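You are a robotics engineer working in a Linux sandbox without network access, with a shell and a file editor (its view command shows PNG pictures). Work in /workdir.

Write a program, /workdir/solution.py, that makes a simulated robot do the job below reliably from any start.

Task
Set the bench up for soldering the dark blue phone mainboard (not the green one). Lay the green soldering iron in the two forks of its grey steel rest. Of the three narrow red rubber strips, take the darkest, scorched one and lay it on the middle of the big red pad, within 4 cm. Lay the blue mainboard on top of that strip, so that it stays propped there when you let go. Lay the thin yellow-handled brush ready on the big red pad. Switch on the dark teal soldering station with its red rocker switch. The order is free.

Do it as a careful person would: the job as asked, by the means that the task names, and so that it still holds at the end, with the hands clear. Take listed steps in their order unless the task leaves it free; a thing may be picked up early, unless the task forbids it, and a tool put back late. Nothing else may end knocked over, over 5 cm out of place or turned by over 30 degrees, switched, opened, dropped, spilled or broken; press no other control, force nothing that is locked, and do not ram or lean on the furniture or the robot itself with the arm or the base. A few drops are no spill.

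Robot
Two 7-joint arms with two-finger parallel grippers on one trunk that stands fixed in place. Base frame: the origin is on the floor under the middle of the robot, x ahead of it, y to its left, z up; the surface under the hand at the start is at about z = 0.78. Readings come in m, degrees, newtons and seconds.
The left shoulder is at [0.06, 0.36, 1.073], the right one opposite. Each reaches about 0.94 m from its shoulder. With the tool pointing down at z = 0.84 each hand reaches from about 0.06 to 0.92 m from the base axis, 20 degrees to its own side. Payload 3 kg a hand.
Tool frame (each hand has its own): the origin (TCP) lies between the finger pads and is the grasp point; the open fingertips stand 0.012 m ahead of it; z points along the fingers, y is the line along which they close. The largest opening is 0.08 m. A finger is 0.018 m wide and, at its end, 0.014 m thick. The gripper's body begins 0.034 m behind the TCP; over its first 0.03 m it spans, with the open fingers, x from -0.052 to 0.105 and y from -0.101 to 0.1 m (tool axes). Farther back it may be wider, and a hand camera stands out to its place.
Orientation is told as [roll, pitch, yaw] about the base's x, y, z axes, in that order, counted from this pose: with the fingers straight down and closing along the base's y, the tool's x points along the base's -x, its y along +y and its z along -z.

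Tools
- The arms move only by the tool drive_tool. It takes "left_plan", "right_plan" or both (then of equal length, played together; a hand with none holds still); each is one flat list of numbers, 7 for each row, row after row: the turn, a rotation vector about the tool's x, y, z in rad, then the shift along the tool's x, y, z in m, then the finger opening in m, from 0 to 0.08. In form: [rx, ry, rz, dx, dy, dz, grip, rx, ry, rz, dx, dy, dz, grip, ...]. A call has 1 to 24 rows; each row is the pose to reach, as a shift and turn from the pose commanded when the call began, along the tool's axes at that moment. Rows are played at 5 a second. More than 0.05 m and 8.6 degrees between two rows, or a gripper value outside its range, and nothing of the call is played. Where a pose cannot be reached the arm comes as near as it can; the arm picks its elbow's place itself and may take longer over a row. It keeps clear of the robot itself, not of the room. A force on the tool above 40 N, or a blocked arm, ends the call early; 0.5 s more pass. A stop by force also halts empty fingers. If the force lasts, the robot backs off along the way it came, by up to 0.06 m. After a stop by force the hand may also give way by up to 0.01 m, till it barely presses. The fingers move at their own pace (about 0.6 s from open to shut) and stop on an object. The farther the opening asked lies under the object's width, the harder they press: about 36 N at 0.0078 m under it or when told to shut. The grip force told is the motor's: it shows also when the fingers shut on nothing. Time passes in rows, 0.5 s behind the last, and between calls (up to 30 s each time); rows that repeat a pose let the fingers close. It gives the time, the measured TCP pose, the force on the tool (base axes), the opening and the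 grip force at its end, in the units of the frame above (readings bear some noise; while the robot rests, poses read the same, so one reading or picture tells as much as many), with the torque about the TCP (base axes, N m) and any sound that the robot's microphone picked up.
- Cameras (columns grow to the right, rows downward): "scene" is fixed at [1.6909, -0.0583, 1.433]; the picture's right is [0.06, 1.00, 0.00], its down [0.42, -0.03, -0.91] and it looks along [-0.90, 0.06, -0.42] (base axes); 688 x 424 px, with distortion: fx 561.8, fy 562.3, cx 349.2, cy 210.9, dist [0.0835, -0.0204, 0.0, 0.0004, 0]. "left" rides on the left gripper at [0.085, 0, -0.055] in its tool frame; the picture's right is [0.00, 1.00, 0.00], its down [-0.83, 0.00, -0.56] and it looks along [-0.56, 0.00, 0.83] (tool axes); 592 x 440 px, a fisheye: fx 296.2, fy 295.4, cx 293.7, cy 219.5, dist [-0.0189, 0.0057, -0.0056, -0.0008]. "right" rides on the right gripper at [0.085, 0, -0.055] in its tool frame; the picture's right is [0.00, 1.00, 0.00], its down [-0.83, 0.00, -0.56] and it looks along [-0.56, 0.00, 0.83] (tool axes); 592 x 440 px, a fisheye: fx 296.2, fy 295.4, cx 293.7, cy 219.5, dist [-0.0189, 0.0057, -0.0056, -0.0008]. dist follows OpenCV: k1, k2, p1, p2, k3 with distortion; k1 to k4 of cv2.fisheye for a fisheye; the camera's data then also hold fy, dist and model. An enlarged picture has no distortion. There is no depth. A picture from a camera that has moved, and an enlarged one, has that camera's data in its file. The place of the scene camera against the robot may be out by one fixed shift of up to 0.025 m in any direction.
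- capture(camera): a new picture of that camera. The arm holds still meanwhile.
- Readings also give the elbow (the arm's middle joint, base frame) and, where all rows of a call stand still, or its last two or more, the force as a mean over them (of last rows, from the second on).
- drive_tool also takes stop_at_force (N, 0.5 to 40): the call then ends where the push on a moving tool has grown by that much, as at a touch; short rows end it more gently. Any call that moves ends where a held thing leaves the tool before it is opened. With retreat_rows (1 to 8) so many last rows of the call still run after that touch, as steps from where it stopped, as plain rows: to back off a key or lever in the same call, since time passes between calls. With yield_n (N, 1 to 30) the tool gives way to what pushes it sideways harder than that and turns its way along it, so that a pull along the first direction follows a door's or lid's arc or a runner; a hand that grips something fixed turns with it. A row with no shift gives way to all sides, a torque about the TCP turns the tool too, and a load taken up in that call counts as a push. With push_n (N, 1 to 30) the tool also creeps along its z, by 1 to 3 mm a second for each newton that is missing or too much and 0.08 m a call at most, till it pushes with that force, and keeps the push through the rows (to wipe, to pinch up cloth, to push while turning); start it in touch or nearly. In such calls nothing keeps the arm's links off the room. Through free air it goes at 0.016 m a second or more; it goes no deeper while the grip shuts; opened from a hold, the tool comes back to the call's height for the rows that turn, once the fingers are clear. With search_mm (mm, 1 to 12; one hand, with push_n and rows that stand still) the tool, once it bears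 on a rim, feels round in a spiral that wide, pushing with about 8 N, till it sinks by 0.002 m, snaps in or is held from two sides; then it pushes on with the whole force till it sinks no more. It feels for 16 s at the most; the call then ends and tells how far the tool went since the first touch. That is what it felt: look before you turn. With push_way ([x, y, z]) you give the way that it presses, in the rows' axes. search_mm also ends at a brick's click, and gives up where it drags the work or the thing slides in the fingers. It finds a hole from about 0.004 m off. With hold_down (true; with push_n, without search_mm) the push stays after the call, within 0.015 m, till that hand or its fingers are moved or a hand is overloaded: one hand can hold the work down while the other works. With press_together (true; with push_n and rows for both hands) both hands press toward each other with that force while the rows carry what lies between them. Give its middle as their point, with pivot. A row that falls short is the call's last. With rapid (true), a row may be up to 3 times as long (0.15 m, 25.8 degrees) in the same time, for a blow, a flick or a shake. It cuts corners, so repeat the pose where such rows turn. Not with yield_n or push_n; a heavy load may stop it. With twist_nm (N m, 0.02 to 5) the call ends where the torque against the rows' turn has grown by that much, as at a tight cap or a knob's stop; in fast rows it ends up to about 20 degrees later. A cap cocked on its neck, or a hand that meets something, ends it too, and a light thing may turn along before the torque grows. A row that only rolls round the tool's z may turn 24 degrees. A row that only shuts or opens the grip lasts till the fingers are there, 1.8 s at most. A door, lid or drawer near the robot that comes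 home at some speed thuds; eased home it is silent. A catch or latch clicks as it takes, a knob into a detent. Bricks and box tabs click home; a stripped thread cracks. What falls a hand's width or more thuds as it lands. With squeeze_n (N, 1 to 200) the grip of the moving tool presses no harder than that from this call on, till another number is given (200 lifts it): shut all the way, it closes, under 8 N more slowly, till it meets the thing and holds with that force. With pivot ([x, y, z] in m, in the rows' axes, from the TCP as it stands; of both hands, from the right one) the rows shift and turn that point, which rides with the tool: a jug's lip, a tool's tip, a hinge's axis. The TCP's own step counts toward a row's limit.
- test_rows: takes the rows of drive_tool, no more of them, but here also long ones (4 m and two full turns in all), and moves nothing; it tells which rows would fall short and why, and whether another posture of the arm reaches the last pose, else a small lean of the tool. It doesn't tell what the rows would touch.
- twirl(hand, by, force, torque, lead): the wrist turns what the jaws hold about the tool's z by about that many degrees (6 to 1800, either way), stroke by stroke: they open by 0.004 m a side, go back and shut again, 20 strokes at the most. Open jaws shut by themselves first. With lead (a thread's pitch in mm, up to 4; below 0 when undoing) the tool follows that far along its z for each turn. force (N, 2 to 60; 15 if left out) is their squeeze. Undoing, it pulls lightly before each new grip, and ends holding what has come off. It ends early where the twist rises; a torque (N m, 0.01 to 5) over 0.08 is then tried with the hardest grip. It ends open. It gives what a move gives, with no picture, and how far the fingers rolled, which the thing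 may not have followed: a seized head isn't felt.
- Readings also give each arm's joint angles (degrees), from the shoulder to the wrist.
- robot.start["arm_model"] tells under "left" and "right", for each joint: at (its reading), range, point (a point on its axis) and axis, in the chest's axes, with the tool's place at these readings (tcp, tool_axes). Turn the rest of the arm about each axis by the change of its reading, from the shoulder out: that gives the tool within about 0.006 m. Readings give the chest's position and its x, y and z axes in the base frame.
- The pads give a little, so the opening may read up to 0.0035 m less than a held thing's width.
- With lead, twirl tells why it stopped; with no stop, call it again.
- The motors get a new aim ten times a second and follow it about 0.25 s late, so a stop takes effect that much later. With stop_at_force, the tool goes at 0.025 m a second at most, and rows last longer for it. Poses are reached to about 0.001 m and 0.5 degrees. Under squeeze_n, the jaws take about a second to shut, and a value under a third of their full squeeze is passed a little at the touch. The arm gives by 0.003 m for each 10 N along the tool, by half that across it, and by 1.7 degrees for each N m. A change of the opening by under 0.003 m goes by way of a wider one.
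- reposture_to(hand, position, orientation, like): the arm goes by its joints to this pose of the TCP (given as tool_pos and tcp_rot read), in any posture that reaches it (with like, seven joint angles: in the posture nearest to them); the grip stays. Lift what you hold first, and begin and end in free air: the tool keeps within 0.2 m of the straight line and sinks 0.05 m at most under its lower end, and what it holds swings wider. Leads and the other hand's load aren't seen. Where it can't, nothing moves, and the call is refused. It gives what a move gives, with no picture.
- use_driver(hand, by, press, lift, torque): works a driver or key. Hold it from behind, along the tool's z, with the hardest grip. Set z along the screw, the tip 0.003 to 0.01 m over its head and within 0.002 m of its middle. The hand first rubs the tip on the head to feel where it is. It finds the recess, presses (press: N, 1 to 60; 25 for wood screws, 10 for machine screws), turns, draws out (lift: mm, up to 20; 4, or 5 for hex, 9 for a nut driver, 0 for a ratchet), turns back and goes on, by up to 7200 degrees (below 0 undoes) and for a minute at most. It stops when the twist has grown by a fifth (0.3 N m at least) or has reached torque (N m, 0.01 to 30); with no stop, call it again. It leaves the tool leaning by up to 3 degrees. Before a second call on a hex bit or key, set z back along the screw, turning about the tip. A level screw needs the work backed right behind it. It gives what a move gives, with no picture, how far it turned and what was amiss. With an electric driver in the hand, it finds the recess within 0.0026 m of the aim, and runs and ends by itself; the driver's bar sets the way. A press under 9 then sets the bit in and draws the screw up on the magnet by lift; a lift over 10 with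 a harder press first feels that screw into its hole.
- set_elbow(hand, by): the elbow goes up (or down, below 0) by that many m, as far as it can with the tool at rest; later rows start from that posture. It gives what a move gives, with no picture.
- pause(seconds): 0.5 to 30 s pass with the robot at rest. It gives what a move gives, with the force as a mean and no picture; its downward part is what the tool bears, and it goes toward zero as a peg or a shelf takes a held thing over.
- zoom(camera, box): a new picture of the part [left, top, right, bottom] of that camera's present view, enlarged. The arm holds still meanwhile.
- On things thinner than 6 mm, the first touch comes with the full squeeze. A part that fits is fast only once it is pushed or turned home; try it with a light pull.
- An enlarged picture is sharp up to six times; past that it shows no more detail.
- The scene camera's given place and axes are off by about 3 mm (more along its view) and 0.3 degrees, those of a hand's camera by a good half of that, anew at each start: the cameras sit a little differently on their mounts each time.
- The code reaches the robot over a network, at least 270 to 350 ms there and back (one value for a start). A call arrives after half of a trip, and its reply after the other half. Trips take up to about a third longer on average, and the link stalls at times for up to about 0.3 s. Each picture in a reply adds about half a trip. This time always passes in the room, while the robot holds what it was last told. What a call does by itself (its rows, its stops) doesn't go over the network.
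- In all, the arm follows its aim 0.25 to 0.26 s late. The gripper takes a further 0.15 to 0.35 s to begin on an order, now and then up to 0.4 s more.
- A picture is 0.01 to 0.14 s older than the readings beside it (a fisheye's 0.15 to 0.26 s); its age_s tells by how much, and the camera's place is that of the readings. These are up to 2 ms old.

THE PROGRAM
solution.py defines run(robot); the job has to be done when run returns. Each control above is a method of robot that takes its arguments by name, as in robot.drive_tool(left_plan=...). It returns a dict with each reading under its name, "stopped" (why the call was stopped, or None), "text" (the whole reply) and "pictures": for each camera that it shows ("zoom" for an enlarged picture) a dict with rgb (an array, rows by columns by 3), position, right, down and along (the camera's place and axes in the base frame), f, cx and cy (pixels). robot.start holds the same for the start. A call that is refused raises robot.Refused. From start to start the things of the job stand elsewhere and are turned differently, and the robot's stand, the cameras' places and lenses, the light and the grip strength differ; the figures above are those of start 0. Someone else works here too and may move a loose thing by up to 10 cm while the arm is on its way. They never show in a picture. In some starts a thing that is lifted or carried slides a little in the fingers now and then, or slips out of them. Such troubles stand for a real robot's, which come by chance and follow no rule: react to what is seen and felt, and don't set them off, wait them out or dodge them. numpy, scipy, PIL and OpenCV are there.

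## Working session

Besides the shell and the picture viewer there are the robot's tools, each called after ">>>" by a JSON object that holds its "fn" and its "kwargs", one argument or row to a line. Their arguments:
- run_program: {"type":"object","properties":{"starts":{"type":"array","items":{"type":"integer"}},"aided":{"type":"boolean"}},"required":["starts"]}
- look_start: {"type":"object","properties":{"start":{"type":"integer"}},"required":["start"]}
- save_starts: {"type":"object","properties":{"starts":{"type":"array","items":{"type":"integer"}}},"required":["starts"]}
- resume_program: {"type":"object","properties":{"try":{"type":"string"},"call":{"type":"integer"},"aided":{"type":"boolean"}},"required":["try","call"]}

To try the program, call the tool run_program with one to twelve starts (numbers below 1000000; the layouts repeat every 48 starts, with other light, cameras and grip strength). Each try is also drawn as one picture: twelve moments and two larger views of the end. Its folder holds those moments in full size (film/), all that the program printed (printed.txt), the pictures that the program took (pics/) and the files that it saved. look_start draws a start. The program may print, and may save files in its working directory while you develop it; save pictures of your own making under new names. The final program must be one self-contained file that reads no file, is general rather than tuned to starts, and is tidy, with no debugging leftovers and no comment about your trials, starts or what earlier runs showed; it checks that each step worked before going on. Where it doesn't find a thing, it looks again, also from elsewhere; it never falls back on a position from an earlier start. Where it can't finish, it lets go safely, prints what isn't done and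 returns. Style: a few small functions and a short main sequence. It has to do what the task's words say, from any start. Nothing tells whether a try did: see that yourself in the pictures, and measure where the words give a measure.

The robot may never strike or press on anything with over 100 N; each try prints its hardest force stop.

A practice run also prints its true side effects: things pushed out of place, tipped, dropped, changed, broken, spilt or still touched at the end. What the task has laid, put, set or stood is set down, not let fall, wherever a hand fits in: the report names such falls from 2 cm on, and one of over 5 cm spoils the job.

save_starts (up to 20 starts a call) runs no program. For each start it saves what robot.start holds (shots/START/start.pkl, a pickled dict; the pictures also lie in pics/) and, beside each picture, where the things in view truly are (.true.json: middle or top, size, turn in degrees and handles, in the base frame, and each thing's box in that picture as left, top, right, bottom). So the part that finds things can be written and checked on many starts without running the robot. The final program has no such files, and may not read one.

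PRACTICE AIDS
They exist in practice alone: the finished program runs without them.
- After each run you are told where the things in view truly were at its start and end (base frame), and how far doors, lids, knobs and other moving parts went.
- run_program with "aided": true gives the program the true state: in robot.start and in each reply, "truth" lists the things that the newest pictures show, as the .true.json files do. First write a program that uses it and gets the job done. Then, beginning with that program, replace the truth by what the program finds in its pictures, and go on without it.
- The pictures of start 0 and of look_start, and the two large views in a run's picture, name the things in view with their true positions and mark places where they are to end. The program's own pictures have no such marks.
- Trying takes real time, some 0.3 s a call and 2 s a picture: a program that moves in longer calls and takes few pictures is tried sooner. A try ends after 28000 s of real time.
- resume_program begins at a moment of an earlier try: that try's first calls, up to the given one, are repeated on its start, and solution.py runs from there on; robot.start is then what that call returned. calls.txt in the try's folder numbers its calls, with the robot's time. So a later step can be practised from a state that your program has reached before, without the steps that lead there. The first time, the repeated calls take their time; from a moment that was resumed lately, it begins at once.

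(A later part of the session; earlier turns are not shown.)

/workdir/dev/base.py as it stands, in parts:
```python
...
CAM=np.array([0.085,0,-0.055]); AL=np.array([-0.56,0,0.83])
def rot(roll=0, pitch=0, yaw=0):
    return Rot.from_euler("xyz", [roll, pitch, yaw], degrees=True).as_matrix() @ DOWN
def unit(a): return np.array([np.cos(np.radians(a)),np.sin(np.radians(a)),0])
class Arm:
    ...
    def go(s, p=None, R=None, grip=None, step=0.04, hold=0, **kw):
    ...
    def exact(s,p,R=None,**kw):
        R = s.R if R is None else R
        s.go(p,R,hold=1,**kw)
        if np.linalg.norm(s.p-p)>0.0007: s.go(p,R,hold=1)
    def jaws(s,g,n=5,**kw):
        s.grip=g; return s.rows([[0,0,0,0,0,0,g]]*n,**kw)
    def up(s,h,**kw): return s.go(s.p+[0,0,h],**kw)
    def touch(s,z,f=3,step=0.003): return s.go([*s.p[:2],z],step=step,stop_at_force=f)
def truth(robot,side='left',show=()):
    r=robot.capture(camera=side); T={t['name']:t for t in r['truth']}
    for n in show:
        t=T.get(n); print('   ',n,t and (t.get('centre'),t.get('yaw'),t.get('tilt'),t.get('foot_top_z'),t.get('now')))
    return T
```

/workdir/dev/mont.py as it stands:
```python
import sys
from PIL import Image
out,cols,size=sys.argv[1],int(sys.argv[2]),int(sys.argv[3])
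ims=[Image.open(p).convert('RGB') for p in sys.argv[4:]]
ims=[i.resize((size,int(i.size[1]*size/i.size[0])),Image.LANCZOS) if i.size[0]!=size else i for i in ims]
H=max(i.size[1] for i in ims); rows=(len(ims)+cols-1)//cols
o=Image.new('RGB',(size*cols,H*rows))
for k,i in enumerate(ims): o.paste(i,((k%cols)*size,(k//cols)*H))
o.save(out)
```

```bash
cd /workdir; head -n 30 runs/006_start0/printed.txt | cut -c1-170; ls runs/006_start0/pics/*.png | tr '\n' ' '; f=(runs/006_start0/pics/0*_left.png); python3 dev/mont.py pics/a.png 3 592 ${f[@]:1:9}
```

```text
   1.8 [0.4988, -0.4998, 1.1517] [0.2, 0.0, 0.1] [0.1, 0.6, -0.6] 0.0799 0.0   
   5.3 [0.3204, -0.0578, 0.8979] [0.2, 0.1, -101.0] [0.1, -0.1, -0.3] 0.0346 0.0   
   6.8 [0.3175, -0.0592, 0.8241] [0.1, 0.0, -100.9] [0.2, -0.1, 0.2] 0.0346 0.1   
   8.2 [0.3184, -0.0596, 0.8268] [-0.4, -0.1, -100.9] [0.0, 0.0, 0.7] 0.0346 0.1   
  11.5 [0.3174, -0.0596, 0.8024] [-0.4, -0.1, -100.9] [0.1, 0.4, -0.5] 0.0346 0.0   
  13.8 [0.3175, -0.0595, 0.8025] [-0.4, -0.1, -100.9] [0.2, 0.8, 1.5] 0.0106 36.1   
    soldering iron ([0.32, -0.047, 0.795], -101.0, 7, [0.784, 0.805], None)
  16.0 [0.318, -0.0589, 0.8498] [-0.4, -0.1, -100.9] [-0.6, -0.2, -0.6] 0.0106 36.4   
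    soldering iron ([0.32, -0.046, 0.842], -101.0, 7, [0.832, 0.853], None)
  19.6 [0.3449, -0.2057, 0.8486] [0.1, 0.1, -90.0] [-0.5, 0.3, -0.1] 0.0106 36.2   
  20.9 [0.3476, -0.2046, 0.8513] [0.1, 0.1, -90.0] [0.1, -0.7, -0.5] 0.0106 36.0   
    soldering iron ([0.347, -0.192, 0.843], -90.0, 8, [0.832, 0.854], None)
  25.6 [0.3483, -0.2057, 0.8188] [0.0, -0.3, -90.1] [0.4, -0.8, 1.3] 0.0106 36.4 stopped in row 13 (left hand): the force on the tool changed by as much as was asked; the
    soldering iron ([0.348, -0.193, 0.811], -90.0, 8, [0.8, 0.821], None)
  28.6 [0.3471, -0.2055, 0.8189] [0.0, -0.3, -90.1] [-0.2, -0.5, 0.0] 0.0307 0.1   
  29.9 [0.3486, -0.2022, 0.8986] [0.1, -0.4, -90.1] [0.0, -0.6, -1.0] 0.0307 0.1   
    soldering iron ([0.347, -0.193, 0.811], -90.0, 7, [0.801, 0.821], None)
  34.6 [0.3497, 0.0941, 0.8824] [0.1, 0.0, 22.1] [-1.1, 1.8, 0.3] 0.0603 0.0   
  36.1 [0.351, 0.099, 0.8137] [0.1, 0.0, 21.9] [0.7, -0.3, 0.2] 0.0603 0.0   
  37.4 [0.3519, 0.0979, 0.8147] [0.1, 0.0, 21.9] [-0.8, 1.2, 0.0] 0.0603 0.0   
  39.7 [0.3525, 0.0984, 0.8005] [0.1, 0.0, 21.9] [0.2, -0.6, 0.4] 0.0603 0.1 stopped in row 7 (left hand): the force on the tool changed by as much as was asked; the c  
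    blue phone mainboard ([0.351, 0.098, 0.79], 22.0, 0, [0.788, 0.792], None)
  43.9 [0.3525, 0.0982, 0.8006] [0.1, 0.0, 21.9] [-0.7, 0.6, 0.6] 0.0421 13.5   
    blue phone mainboard ([0.35, 0.099, 0.79], 22.0, 0, [0.788, 0.792], None)
  46.0 [0.352, 0.0984, 0.8266] [0.1, 0.0, 22.0] [0.8, 0.1, 0.9] 0.0421 13.6   
    blue phone mainboard ([0.35, 0.098, 0.816], 22.0, 0, [0.814, 0.818], None)
  50.7 [0.329, -0.041, 0.8238] [-0.2, -0.3, -89.8] [-0.7, 0.5, 0.2] 0.0421 13.8   
  52.1 [0.3289, -0.04, 0.8251] [0.4, 0.2, -90.3] [0.1, -0.5, -0.6] 0.0421 13.3   
    blue phone mainboard ([0.33, -0.038, 0.815], -90.0, 0, [0.813, 0.817], None)
  55.8 [0.3291, -0.0396, 0.8003] [0.4, 0.2, -90.3] [-0.7, -0.8, -0.1] 0.0421 13.4 stopped in row 11 (left hand): the force on the tool changed by as much as was asked; th
runs/006_start0/pics/000_left.png runs/006_start0/pics/000_right.png runs/006_start0/pics/000_scene.png runs/006_start0/pics/006_left.png runs/006_start0/pics/010_left.png runs/006_start0/pics/012_left.png runs/006_start0/pics/016_left.png runs/006_start0/pics/017_scene.png runs/006_start0/pics/019_left.png runs/006_start0/pics/023_left.png runs/006_start0/pics/030_left.png runs/006_start0/pics/032_left.png runs/006_start0/pics/035_left.png runs/006_start0/pics/039_left.png runs/006_start0/pics/044_left.png runs/006_start0/pics/050_left.png runs/006_start0/pics/054_left.png runs/006_start0/pics/061_left.png runs/006_start0/pics/063_left.png runs/006_start0/pics/066_left.png 
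```

View /workdir/pics/a.png

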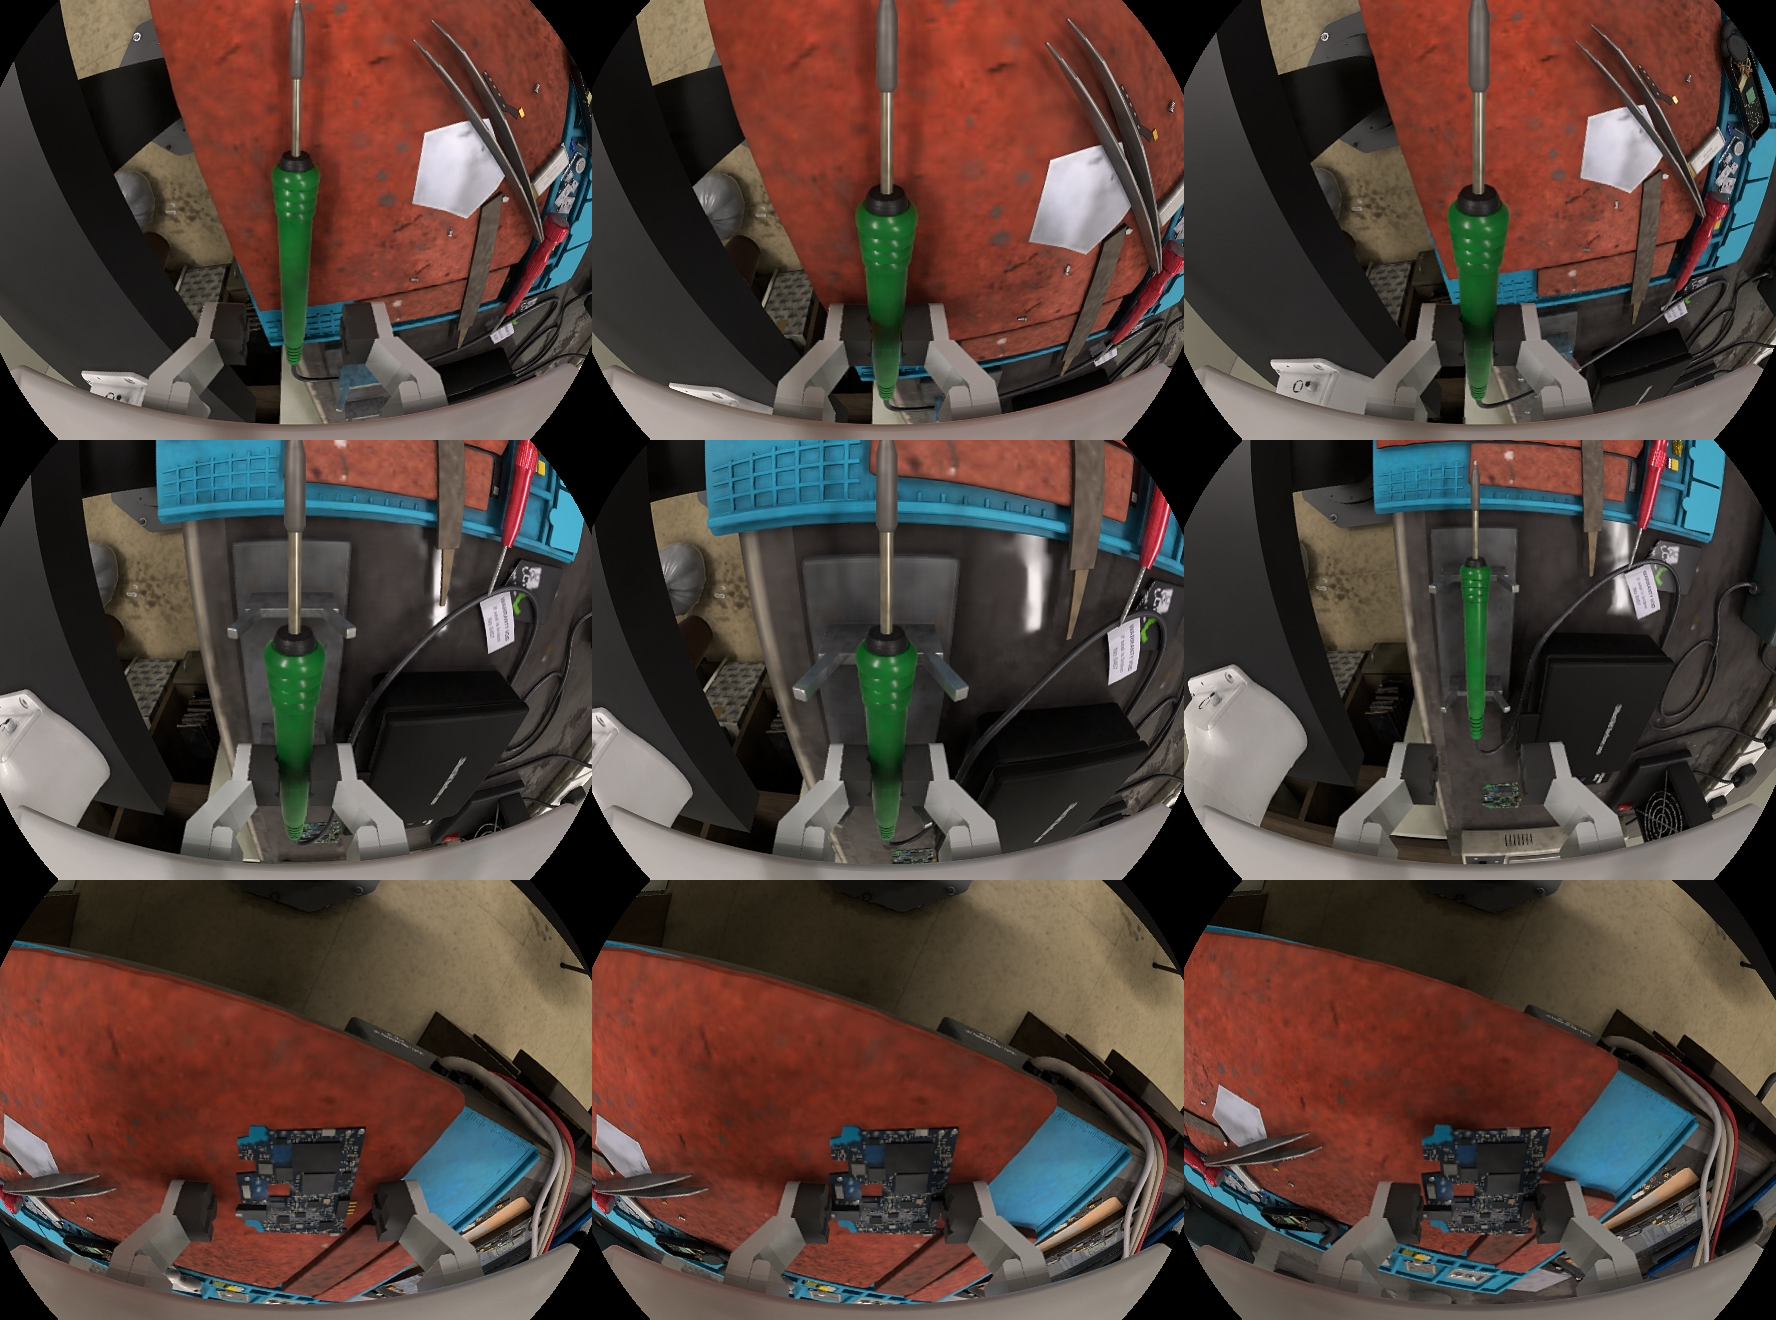

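```bash
cd /workdir
cat dev/base.py > solution.py; cat >> solution.py <<'E'
IRON,STRIP,BOARD,BRUSH,PAD,SW='soldering iron','scorched rubber block','blue phone mainboard','yellow flux brush','red soldering pad','soldering station switch'
def top(arm,x,y,z,half=110,yaw=0):
    R=rot(0,34,yaw); arm.go(np.array([x,y,z])-R@CAM,R,hold=2,grip=0.08)
    return arm.robot.zoom(camera=arm.side,box=[294-half,190-half,294+half,190+half])
def run(robot):
    L, Rr = Arm(robot,'left'), Arm(robot,'right')
    L.grip=0
    T=truth(robot); pad=np.array(T[PAD]['centre'])
    g=pad+[-0.015,0.025,0]-unit(30)*0.014
    L.exact([*g[:2],0.825],rot(0,0,30),step=0.02); L.touch(0.79,f=2); L.jaws(0.036); L.up(0.06); T=truth(robot,show=[STRIP])
    t=T[BOARD]; c=np.array(t['centre']); yaw=-90
    L.go([*c[:2],0.87],rot(0,0,yaw),grip=0.056)
    L.exact([*c[:2],0.815],rot(0,0,yaw)); L.touch(0.795,f=2)
    L.jaws(0,n=8,squeeze_n=15); L.up(0.025,step=0.01); truth(robot,show=[BOARD])
    s=np.array(T[STRIP]['centre'])
    L.exact([*s[:2],0.825],rot(0,0,30),step=0.02); truth(robot,show=[BOARD])
    L.touch(0.795,f=2); L.jaws(0.056); L.up(0.08);truth(robot,show=[BOARD,STRIP])
    top(L,*pad[:2],1.08)
    t=T[BRUSH]; c=np.array(t['centre'])
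    L.go([0.6,0.25,1.0],rot(0,0,0))
    top(L,0.8,0.25,1.08)
    R=rot(0,0,t['yaw']-180)@Rot.from_euler('y',-8,degrees=True).as_matrix()
    L.go([c[0]-0.03,c[1],0.9],R,grip=0.022); L.exact([*c[:2],0.81],R); L.touch(0.785,f=2); truth(robot)
    L.jaws(0,n=8,squeeze_n=200); L.up(0.06,step=0.02); truth(robot,show=[BRUSH])
    R=rot(0,0,-90)@Rot.from_euler('y',-8,degrees=True).as_matrix()
    L.exact([pad[0]-0.063,pad[1]-0.035,0.85],R,step=0.03); L.touch(0.79,f=2);L.jaws(0.02); L.up(0.08);truth(robot,show=[BRUSH])
    top(L,*pad[:2],1.08)
    L.go([0.45,0.3,1.1],rot())
    c=np.array(T[SW]['centre'])
    top(Rr,c[0],c[1],1.02,half=60)
    Rr.go([c[0]+0.012,c[1],0.88],rot(),grip=0); Rr.exact([c[0]+0.012,c[1],0.858]); r=Rr.go([*Rr.p[:2],0.835],step=0.002,stop_at_force=8); print(r['text']); truth(robot,'right',[SW])
    Rr.up(0.05); top(Rr,c[0],c[1],1.02,half=60); truth(robot,'right',[SW])
    robot.pause(seconds=20); top(Rr,c[0],c[1],1.02,half=60)
E
tail -3 runs/006_start0/calls.txt
```

```text
50 84.9 s capture
51 86.6 s drive_tool
52 86.9 s capture
```

>>> {"fn": "resume_program", "kwargs": {
  "try": "006_start0",
  "call": 51,
  "aided": true
}}

```text
start 0: the program ran to its end; ended at 213 s after 57 calls; force stops 0; side effects: none; picture: runs/007_start0/film.png
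truly, at the start (base frame, m): soldering iron middle [0.321, -0.047, 0.795], turned -101.0 degrees; iron rest top [0.347, -0.205, 0.804], turned -90.0 degrees; scorched rubber block middle [0.409, 0.145, 0.787], turned 0.0 degrees; red soldering pad middle [0.372, 0.02, 0.785], turned -92.0 degrees; blue phone mainboard middle [0.351, 0.098, 0.79], turned 22.0 degrees; yellow flux brush middle [0.859, 0.248, 0.784], turned 112.0 degrees; soldering station switch middle [0.606, -0.168, 0.83], turned to -12.0 degrees (shut -12.0, open 12.0); flux jar lid middle [0.6, 0.14, 0.801], turned -90.0 degrees; fan rotor middle [0.585, -0.43, 0.847], turned to -0.0 degrees (shut 0.0, open 360.0); flux jar middle [0.6, 0.14, 0.791], turned -90.0 degrees; board brush middle [0.591, 0.289, 0.786], turned -82.0 degrees; tan supply lead middle [0.415, 0.328, 0.845]; broken display piece middle [0.498, 0.225, 0.781], turned 0.0 degrees; camera bracket middle [0.506, 0.151, 0.784], turned -92.0 degrees; solder mask jar lid middle [0.71, 0.185, 0.805], turned -90.0 degrees; black jack adapter middle [0.492, 0.264, 0.783], turned -98.0 degrees
truly, at the end (base frame, m): soldering iron middle [0.347, -0.193, 0.811], turned -90.0 degrees; iron rest top [0.347, -0.205, 0.804], turned -90.0 degrees; scorched rubber block middle [0.358, 0.042, 0.792], turned 30.0 degrees; red soldering pad middle [0.372, 0.018, 0.785], turned -92.0 degrees; blue phone mainboard middle [0.344, -0.013, 0.794], turned -47.0 degrees; yellow flux brush middle [0.3, -0.016, 0.792], turned 91.0 degrees; soldering station switch middle [0.606, -0.168, 0.83], turned to 11.9 degrees (shut -12.0, open 12.0); temperature dial middle [0.614, -0.117, 0.839], turned to 120.0 degrees (shut 0.0, open 240.0); soldering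 station middle [0.62, -0.135, 0.804], turned -90.0 degrees; soldering station cord middle [0.674, -0.23, 0.799]; soldering station plug middle [0.757, -0.245, 0.81], turned -90.0 degrees; brass wool pot middle [0.7, -0.03, 0.794], turned -90.0 degrees; right mat lid middle [0.495, -0.107, 0.788], turned to -0.0 degrees (shut 0.0, open 130.0); soldering iron cord middle [0.496, -0.241, 0.787]; spare part pack middle [0.481, -0.155, 0.782], turned 0.0 degrees; curing box cord middle [0.607, -0.339, 0.792]
truly, parts that move: soldering station switch turns from -12 (shut) to 12 (open) degrees: -12 at the start, -12 to 12 on the way, 11.9 at the end; fan rotor turns from 0 (shut) to 360 (open) degrees: -0 at the start, -0 to -0 on the way, -0 at the end; tweezers arm turns from 0 (shut) to 5 (open) degrees: -0 at the start, -0 to -0 on the way, -0 at the end; curing box lid turns from 0 (shut) to 100 (open) degrees: -0 at the start, -0 to -0 on the way, -0 at the end; curing box button slides from 0 (shut) to 2 (open) mm: -0 at the start, -0 to -0 on the way, -0 at the end; charger switch turns from -12 (shut) to 12 (open) degrees: -12 at the start, -12 to -12 on the way, -12 at the end; earbud case lid turns from 0 (shut) to 105 (open) degrees: -0 at the start, -0 to -0 on the way, -0 at the end; temperature dial turns from 0 (shut) to 240 (open) degrees: 120 at the start, 120 to 120 on the way, 120 at the end
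4, 0.1, 0.8] 0.0065 35.8   
 157.8 [0.3086, -0.017, 0.8508] [0.0, -8.1, -89.9] [-0.7, -0.1, 0.3] 0.0065 36.3   
 162.1 [0.3091, -0.0151, 0.8088] [0.1, -8.1, -89.9] [0.8, 0.0, 1.2] 0.0065 35.8 stopped in row 17 (left hand): the force on the tool changed by as much as was asked; the   
 164.4 [0.3091, -0.0151, 0.809] [0.1, -8.1, -89.9] [0.8, 1.0, 0.7] 0.0196 0.0   
 165.6 [0.3058, -0.0154, 0.886] [0.0, -8.2, -89.8] [0.7, -0.8, -0.5] 0.0196 0.1   
    yellow flux brush ([0.3, -0.016, 0.792], 91.0, 150, [0.785, 0.798], None)
 170.1 [0.4131, 0.0161, 0.9897] [0.1, 33.8, -0.3] [0.1, -0.7, 1.2] 0.0797 0.0   
 173.2 [0.4501, 0.3029, 1.0997] [-0.3, 0.0, -0.1] [0.1, -1.2, -0.8] 0.0797 0.1   
 176.7 [0.6447, -0.1702, 0.9273] [-0.2, 33.9, -0.2] [0.2, 0.5, 0.3] 0.0799 0.0   
 179.2 [0.6202, -0.1652, 0.8801] [0.3, 0.2, -0.1] [0.0, 1.0, 0.5] 0.0 27.7   
 180.5 [0.6172, -0.1663, 0.8595] [0.2, 0.3, -0.1] [0.0, 0.2, 1.0] 0.0 28.0   
 181.7 [0.6182, -0.1675, 0.8576] [0.2, 0.3, -0.1] [-0.8, 0.3, 0.0] 0.0 28.0   
 184.7 [0.6182, -0.1699, 0.8456] [0.3, 0.1, -0.1] [0.9, -0.2, 0.0] 0.0 28.2 stopped in row 10 (right hand): the force on the tool changed by as much as was asked; the  [('heard', 'click')]
time: 184.7
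left_tool_pos: [0.4498, 0.3022, 1.0995]
left_tcp_rot: [0.1, 0.1, 0.0]
left_force: [-0.3, 0.3, -0.1]
left_moment: [0.01, 0.01, 0.01]
left_width: 0.0797
left_grip_force: 0.1
left_joint angles: [2.8, -28.5, 5.1, 142.8, 2.6, 65.7, 6.2]
left_elbow: [-0.0187, 0.3562, 1.3894]
right_tool_pos: [0.6182, -0.1699, 0.8456]
right_tcp_rot: [0.3, 0.1, -0.1]
right_force: [0.9, -0.2, 0.0]
right_moment: [-0.03, 0.03, 0.0]
right_width: 0.0
right_grip_force: 28.2
right_joint angles: [13.3, 26.4, 5.4, 118.7, -3.7, 35.1, 21.3]
right_elbow: [0.2672, -0.3002, 1.3229]
right joints allow a turn about the tool's z of: [140.0, -260.0]
chest position: [-0.0001, -0.0, 1.073]
chest axes: [[1.0, 0.0, 0.0], [0.0, 1.0, 0.0], [0.0, 0.0, 1.0]]
heard: click
stopped in row 10 (right hand): the force on the tool changed by as much as was asked; the commanded pose now lies on the row's line, as far along as the tool got
    soldering station switch ([0.606, -0.168, 0.83], None, None, None, 11.8)
 186.7 [0.6154, -0.1695, 0.8963] [0.3, 0.0, -0.1] [0.6, -0.2, -0.9] 0.0 28.3   
 189.0 [0.6486, -0.169, 0.9259] [-0.1, 34.1, 0.0] [0.3, 0.0, -0.4] 0.0798 0.0   
    soldering station switch ([0.606, -0.168, 0.83], None, None, None, 11.9)
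 212.6 [0.6444, -0.1674, 0.9272] [-0.1, 34.1, 0.0] [-0.4, -0.3, -0.1] 0.0798 0.0
```

```bash
cd /workdir; head -n 38 runs/007_start0/printed.txt | cut -c1-190; ls runs/007_start0/pics/*.png | xargs -n1 basename | tr '\n' ' '; f=(runs/007_start0/pics/0*_zoom.png runs/007_start0/pics/1*_zoom.png); python3 dev/mont.py pics/a.png 3 520 ${f[@]}
```

```text
  89.4 [0.345, 0.0383, 0.8252] [-0.2, 0.3, 30.0] [1.4, 0.1, -0.3] 0.0252 36.2   
  90.7 [0.3451, 0.0355, 0.8253] [0.2, 0.0, 29.9] [0.0, 0.3, 0.2] 0.0252 36.4   
  93.5 [0.3455, 0.0336, 0.805] [0.2, 0.0, 29.9] [0.9, 0.4, 0.4] 0.0252 36.6 stopped in row 9 (left hand): the force on the tool changed by as much as was asked; the c  
  95.8 [0.3445, 0.0347, 0.8051] [0.2, 0.0, 29.9] [0.0, 0.4, 0.0] 0.0362 0.0   
  97.1 [0.3432, 0.0357, 0.8624] [0.2, 0.0, 30.0] [0.8, -0.3, 0.5] 0.0362 0.2   
    scorched rubber block ([0.358, 0.042, 0.792], 30.0, 0, [0.788, 0.796], None)
 101.8 [0.331, -0.0419, 0.8722] [0.1, 0.4, -90.3] [-0.2, -0.1, -0.4] 0.0562 0.1   
 103.3 [0.327, -0.0412, 0.8132] [0.0, -0.4, -89.7] [-0.2, 0.4, -0.2] 0.0562 0.1   
 104.5 [0.3305, -0.0398, 0.8155] [0.1, 0.1, -89.8] [0.0, -0.4, 0.0] 0.0562 0.0   
 106.9 [0.333, -0.0384, 0.8012] [0.2, 0.1, -89.8] [-0.1, -0.5, 0.3] 0.0562 0.1 stopped in row 7 (left hand): the force on the tool changed by as much as was asked; the c  
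 110.8 [0.3332, -0.0385, 0.8015] [0.1, 0.1, -89.8] [0.3, 1.1, 3.2] 0.0381 13.4   
 112.3 [0.3333, -0.0389, 0.8251] [0.2, 0.2, -89.8] [0.7, -0.4, 0.0] 0.0381 12.5   
    blue phone mainboard ([0.333, -0.04, 0.814], -90.0, 0, [0.812, 0.816], None)
 115.4 [0.3451, -0.0041, 0.8256] [-0.2, -0.2, -37.7] [-0.3, 1.2, 0.0] 0.0274 0.0 stopped in row 8 (left hand): the held thing left the tool; the commanded pose is now the   
 118.2 [0.3586, 0.0412, 0.8248] [-0.1, -0.1, 29.8] [0.4, 0.3, 0.1] 0.0 8.7   
    blue phone mainboard ([0.341, -0.014, 0.794], -48.0, 8, [0.788, 0.801], None)
 121.2 [0.358, 0.0415, 0.8084] [0.0, -0.1, 29.7] [1.1, 0.0, -0.1] 0.0 8.7 stopped in row 7 (left hand): the force on the tool changed by as much as was asked; the c  
 123.7 [0.3581, 0.0414, 0.8085] [0.0, -0.1, 29.7] [-0.2, 0.4, -0.3] 0.0557 0.2   
 125.1 [0.3546, 0.0405, 0.8885] [-0.1, -0.1, 29.7] [-0.4, 0.5, -0.6] 0.0557 0.0   
    blue phone mainboard ([0.341, -0.014, 0.794], -48.0, 8, [0.788, 0.801], None)
    scorched rubber block ([0.358, 0.042, 0.792], 30.0, 0, [0.788, 0.796], None)
 128.2 [0.4148, 0.0169, 0.9884] [0.1, 34.0, 0.0] [0.2, 0.6, 0.9] 0.0799 0.1   
 132.2 [0.5987, 0.2508, 1.0002] [0.1, 0.4, 0.0] [0.8, -0.1, -0.1] 0.0799 0.1   
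 135.2 [0.7593, 0.2525, 0.9888] [0.2, 22.7, 0.0] [-0.4, 0.3, -0.8] 0.0799 0.1  ['row 5 (row 5: the arm is stretched; short by 0.011 m and 1.0 degrees)'] 
 138.9 [0.8312, 0.2471, 0.9016] [0.0, -8.0, -67.9] [-0.7, -0.2, -0.5] 0.0319 0.1   
 141.9 [0.859, 0.2491, 0.8117] [0.2, -8.1, -68.0] [-0.1, 0.7, -0.2] 0.022 0.1   
 143.2 [0.8597, 0.2475, 0.8097] [-0.3, -7.9, -67.9] [0.5, -0.1, -0.1] 0.022 0.1   
 145.6 [0.8593, 0.2468, 0.7935] [-0.2, -7.9, -67.9] [0.1, 0.3, 0.5] 0.022 0.1 stopped in row 8 (left hand): the force on the tool changed by as much as was asked; the c  
 149.0 [0.8593, 0.2467, 0.7935] [-0.3, -7.9, -67.9] [0.7, 0.3, 0.3] 0.0065 36.0   
 150.6 [0.8603, 0.2478, 0.8532] [-0.3, -7.9, -67.9] [0.4, -0.7, -0.4] 0.0065 36.3   
    yellow flux brush ([0.86, 0.248, 0.845], 112.0, 2, [0.838, 0.851], None)
 156.6 [0.31, -0.0188, 0.8476] [0.0, -8.1, -89.9] [-0.4, 0.1, 0.8] 0.0065 35.8   
 157.8 [0.3086, -0.017, 0.8508] [0.0, -8.1, -89.9] [-0.7, -0.1, 0.3] 0.0065 36.3   
 162.1 [0.3091, -0.0151, 0.8088] [0.1, -8.1, -89.9] [0.8, 0.0, 1.2] 0.0065 35.8 stopped in row 17 (left hand): the force on the tool changed by as much as was asked; the   
 164.4 [0.3091, -0.0151, 0.809] [0.1, -8.1, -89.9] [0.8, 1.0, 0.7] 0.0196 0.0   
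 165.6 [0.3058, -0.0154, 0.886] [0.0, -8.2, -89.8] [0.7, -0.8, -0.5] 0.0196 0.1   
    yellow flux brush ([0.3, -0.016, 0.792], 91.0, 150, [0.785, 0.798], None)
 170.1 [0.4131, 0.0161, 0.9897] [0.1, 33.8, -0.3] [0.1, -0.7, 1.2] 0.0797 0.0   
067_left.png 074_left.png 083_left.png 087_left.png 092_left.png 094_zoom.png 098_zoom.png 104_left.png 108_left.png 115_left.png 117_zoom.png 121_zoom.png 127_right.png 130_zoom.png 131_right.png 135_zoom.png 
```

View /workdir/pics/a.png

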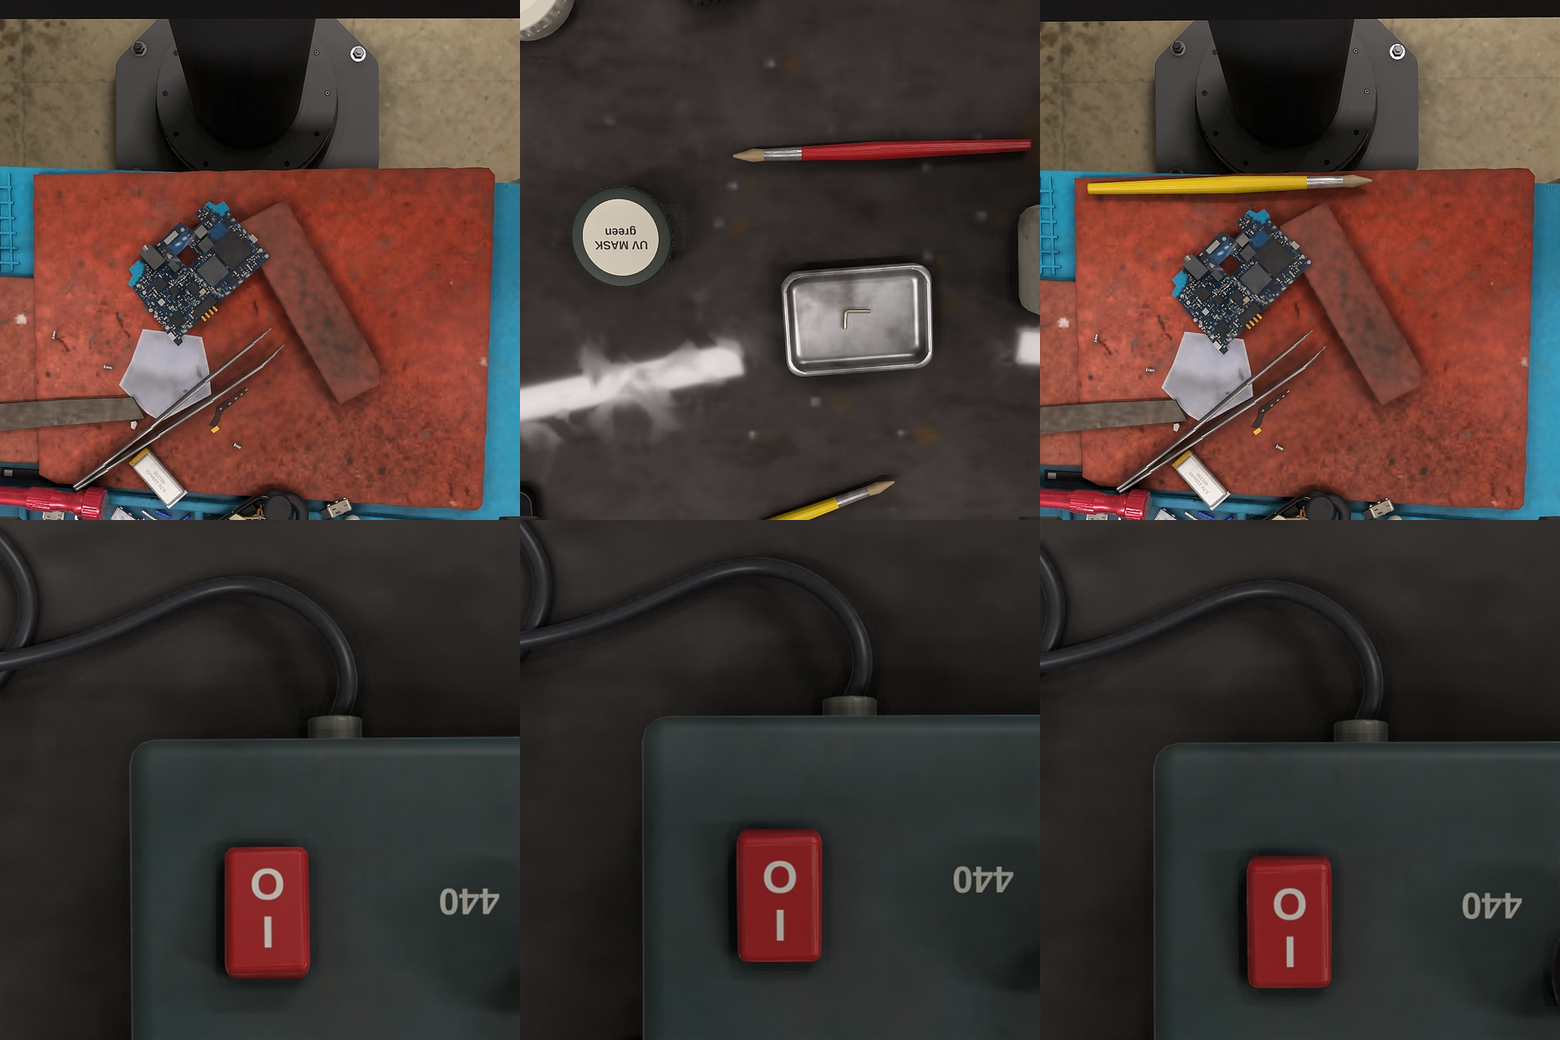

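```bash
cd /workdir; P=runs/007_start0/pics; python3 dev/mont.py pics/a.png 2 592 $P/083_left.png $P/115_left.png $P/131_right.png runs/007_start0/film/11*.png
```

```text
(no output)
```

View /workdir/pics/a.png

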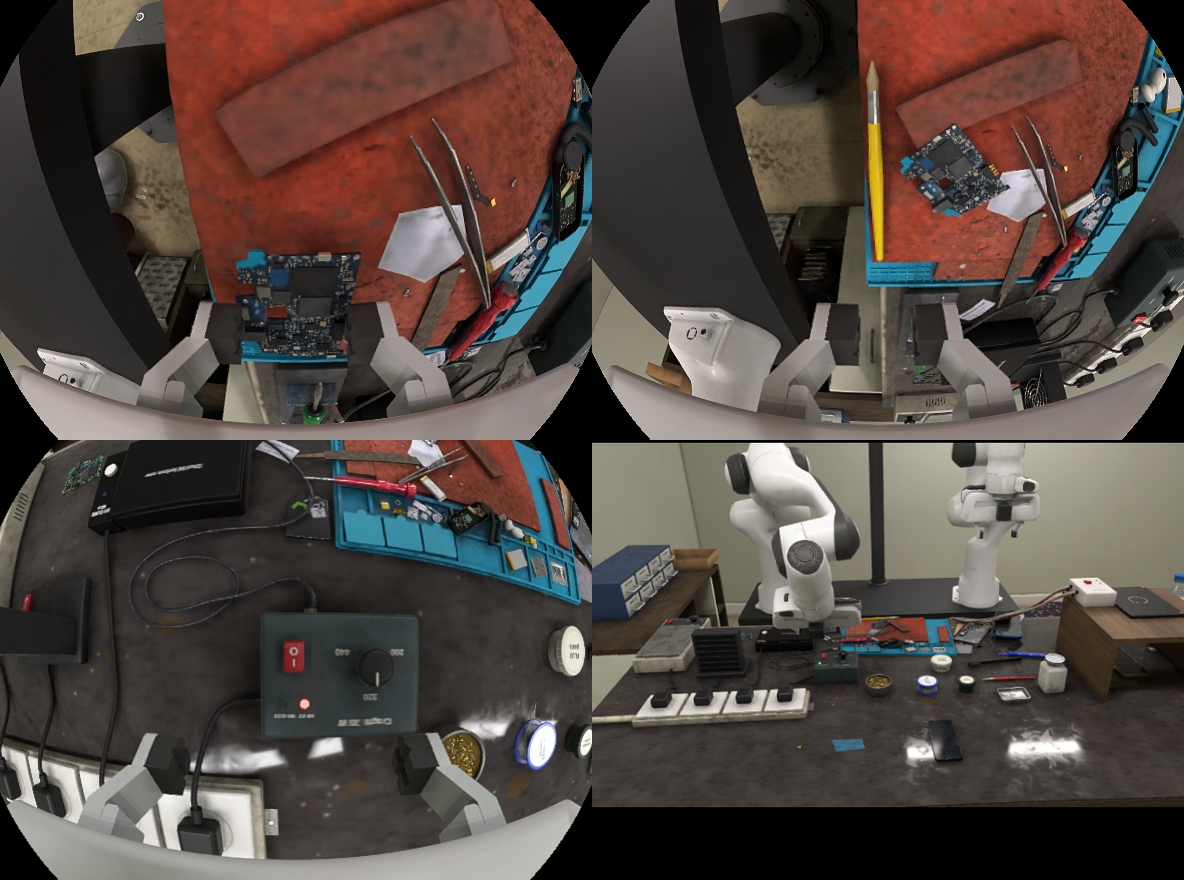

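```bash
cd /workdir
cat dev/base.py > solution.py; cat >> solution.py <<'E'
IRON,STRIP,BOARD,BRUSH,PAD,SW='soldering iron','scorched rubber block','blue phone mainboard','yellow flux brush','red soldering pad','soldering station switch'
import builtins
def run(robot):
    global print
    print=lambda *a,**k:None
    L, Rr = Arm(robot,'left'), Arm(robot,'right')
    T={t['name']:t for t in robot.start['truth']}; out={'truth':T}
    def shot(name,arm,x,y,z,half=None,yaw=0,pitch=20):
        R=Rot.from_euler('z',yaw,degrees=True).as_matrix()@rot(0,pitch,0); arm.go(np.array([x,y,z])-R@CAM,R,hold=2,grip=0.08)
        if arm.short: builtins.print(name,arm.short)
        p0=robot.start['pictures'][arm.side]; cx,cy=p0['cx'],p0['cy']-p0['f']*np.radians(34-pitch)
        r=robot.zoom(camera=arm.side,box=[int(cx-half),int(cy-half),int(cx+half),int(cy+half)]) if half else robot.capture(camera=arm.side)
        out[name]=list(r['pictures'].values())[0]
        for t in r['truth']: T.setdefault(t['name'],t)
        out[name]['truth']={t['name']:t for t in r['truth']}
    pad=T[PAD]['centre']; rest=T['iron rest']['top']; b=T[BRUSH]['centre']; s=T[SW]['centre']
    shot('sw_far',Rr,0.55,-0.2,1.15)
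    shot('sw',Rr,s[0]+0.01,s[1]+0.01,1.03,70)
    Rr.go([0.5,-0.5,1.15],rot())
    shot('survey',L,0.42,0.03,1.16)
    shot('rest',L,rest[0]+0.01,rest[1]-0.01,1.03,125,yaw=-45)
    shot('pad',L,pad[0],pad[1]+0.02,1.12,135)
    shot('far',L,0.68,0.28,1.16,pitch=10)
    yaw=0 if b[0]<0.7 else -180
    if yaw: L.go([0.6,0.25,1.08],rot(0,0,-90))
    shot('brush0',L,b[0],b[1]-0.045,1.12,yaw=yaw)
    shot('brush1',L,b[0],b[1]-0.005,1.12,yaw=yaw)
    shot('brush',L,b[0],b[1]-0.005,1.12,100,yaw=yaw)
    pickle.dump(out,open('data.pkl','wb'))
E
```

```text
(no output)
```

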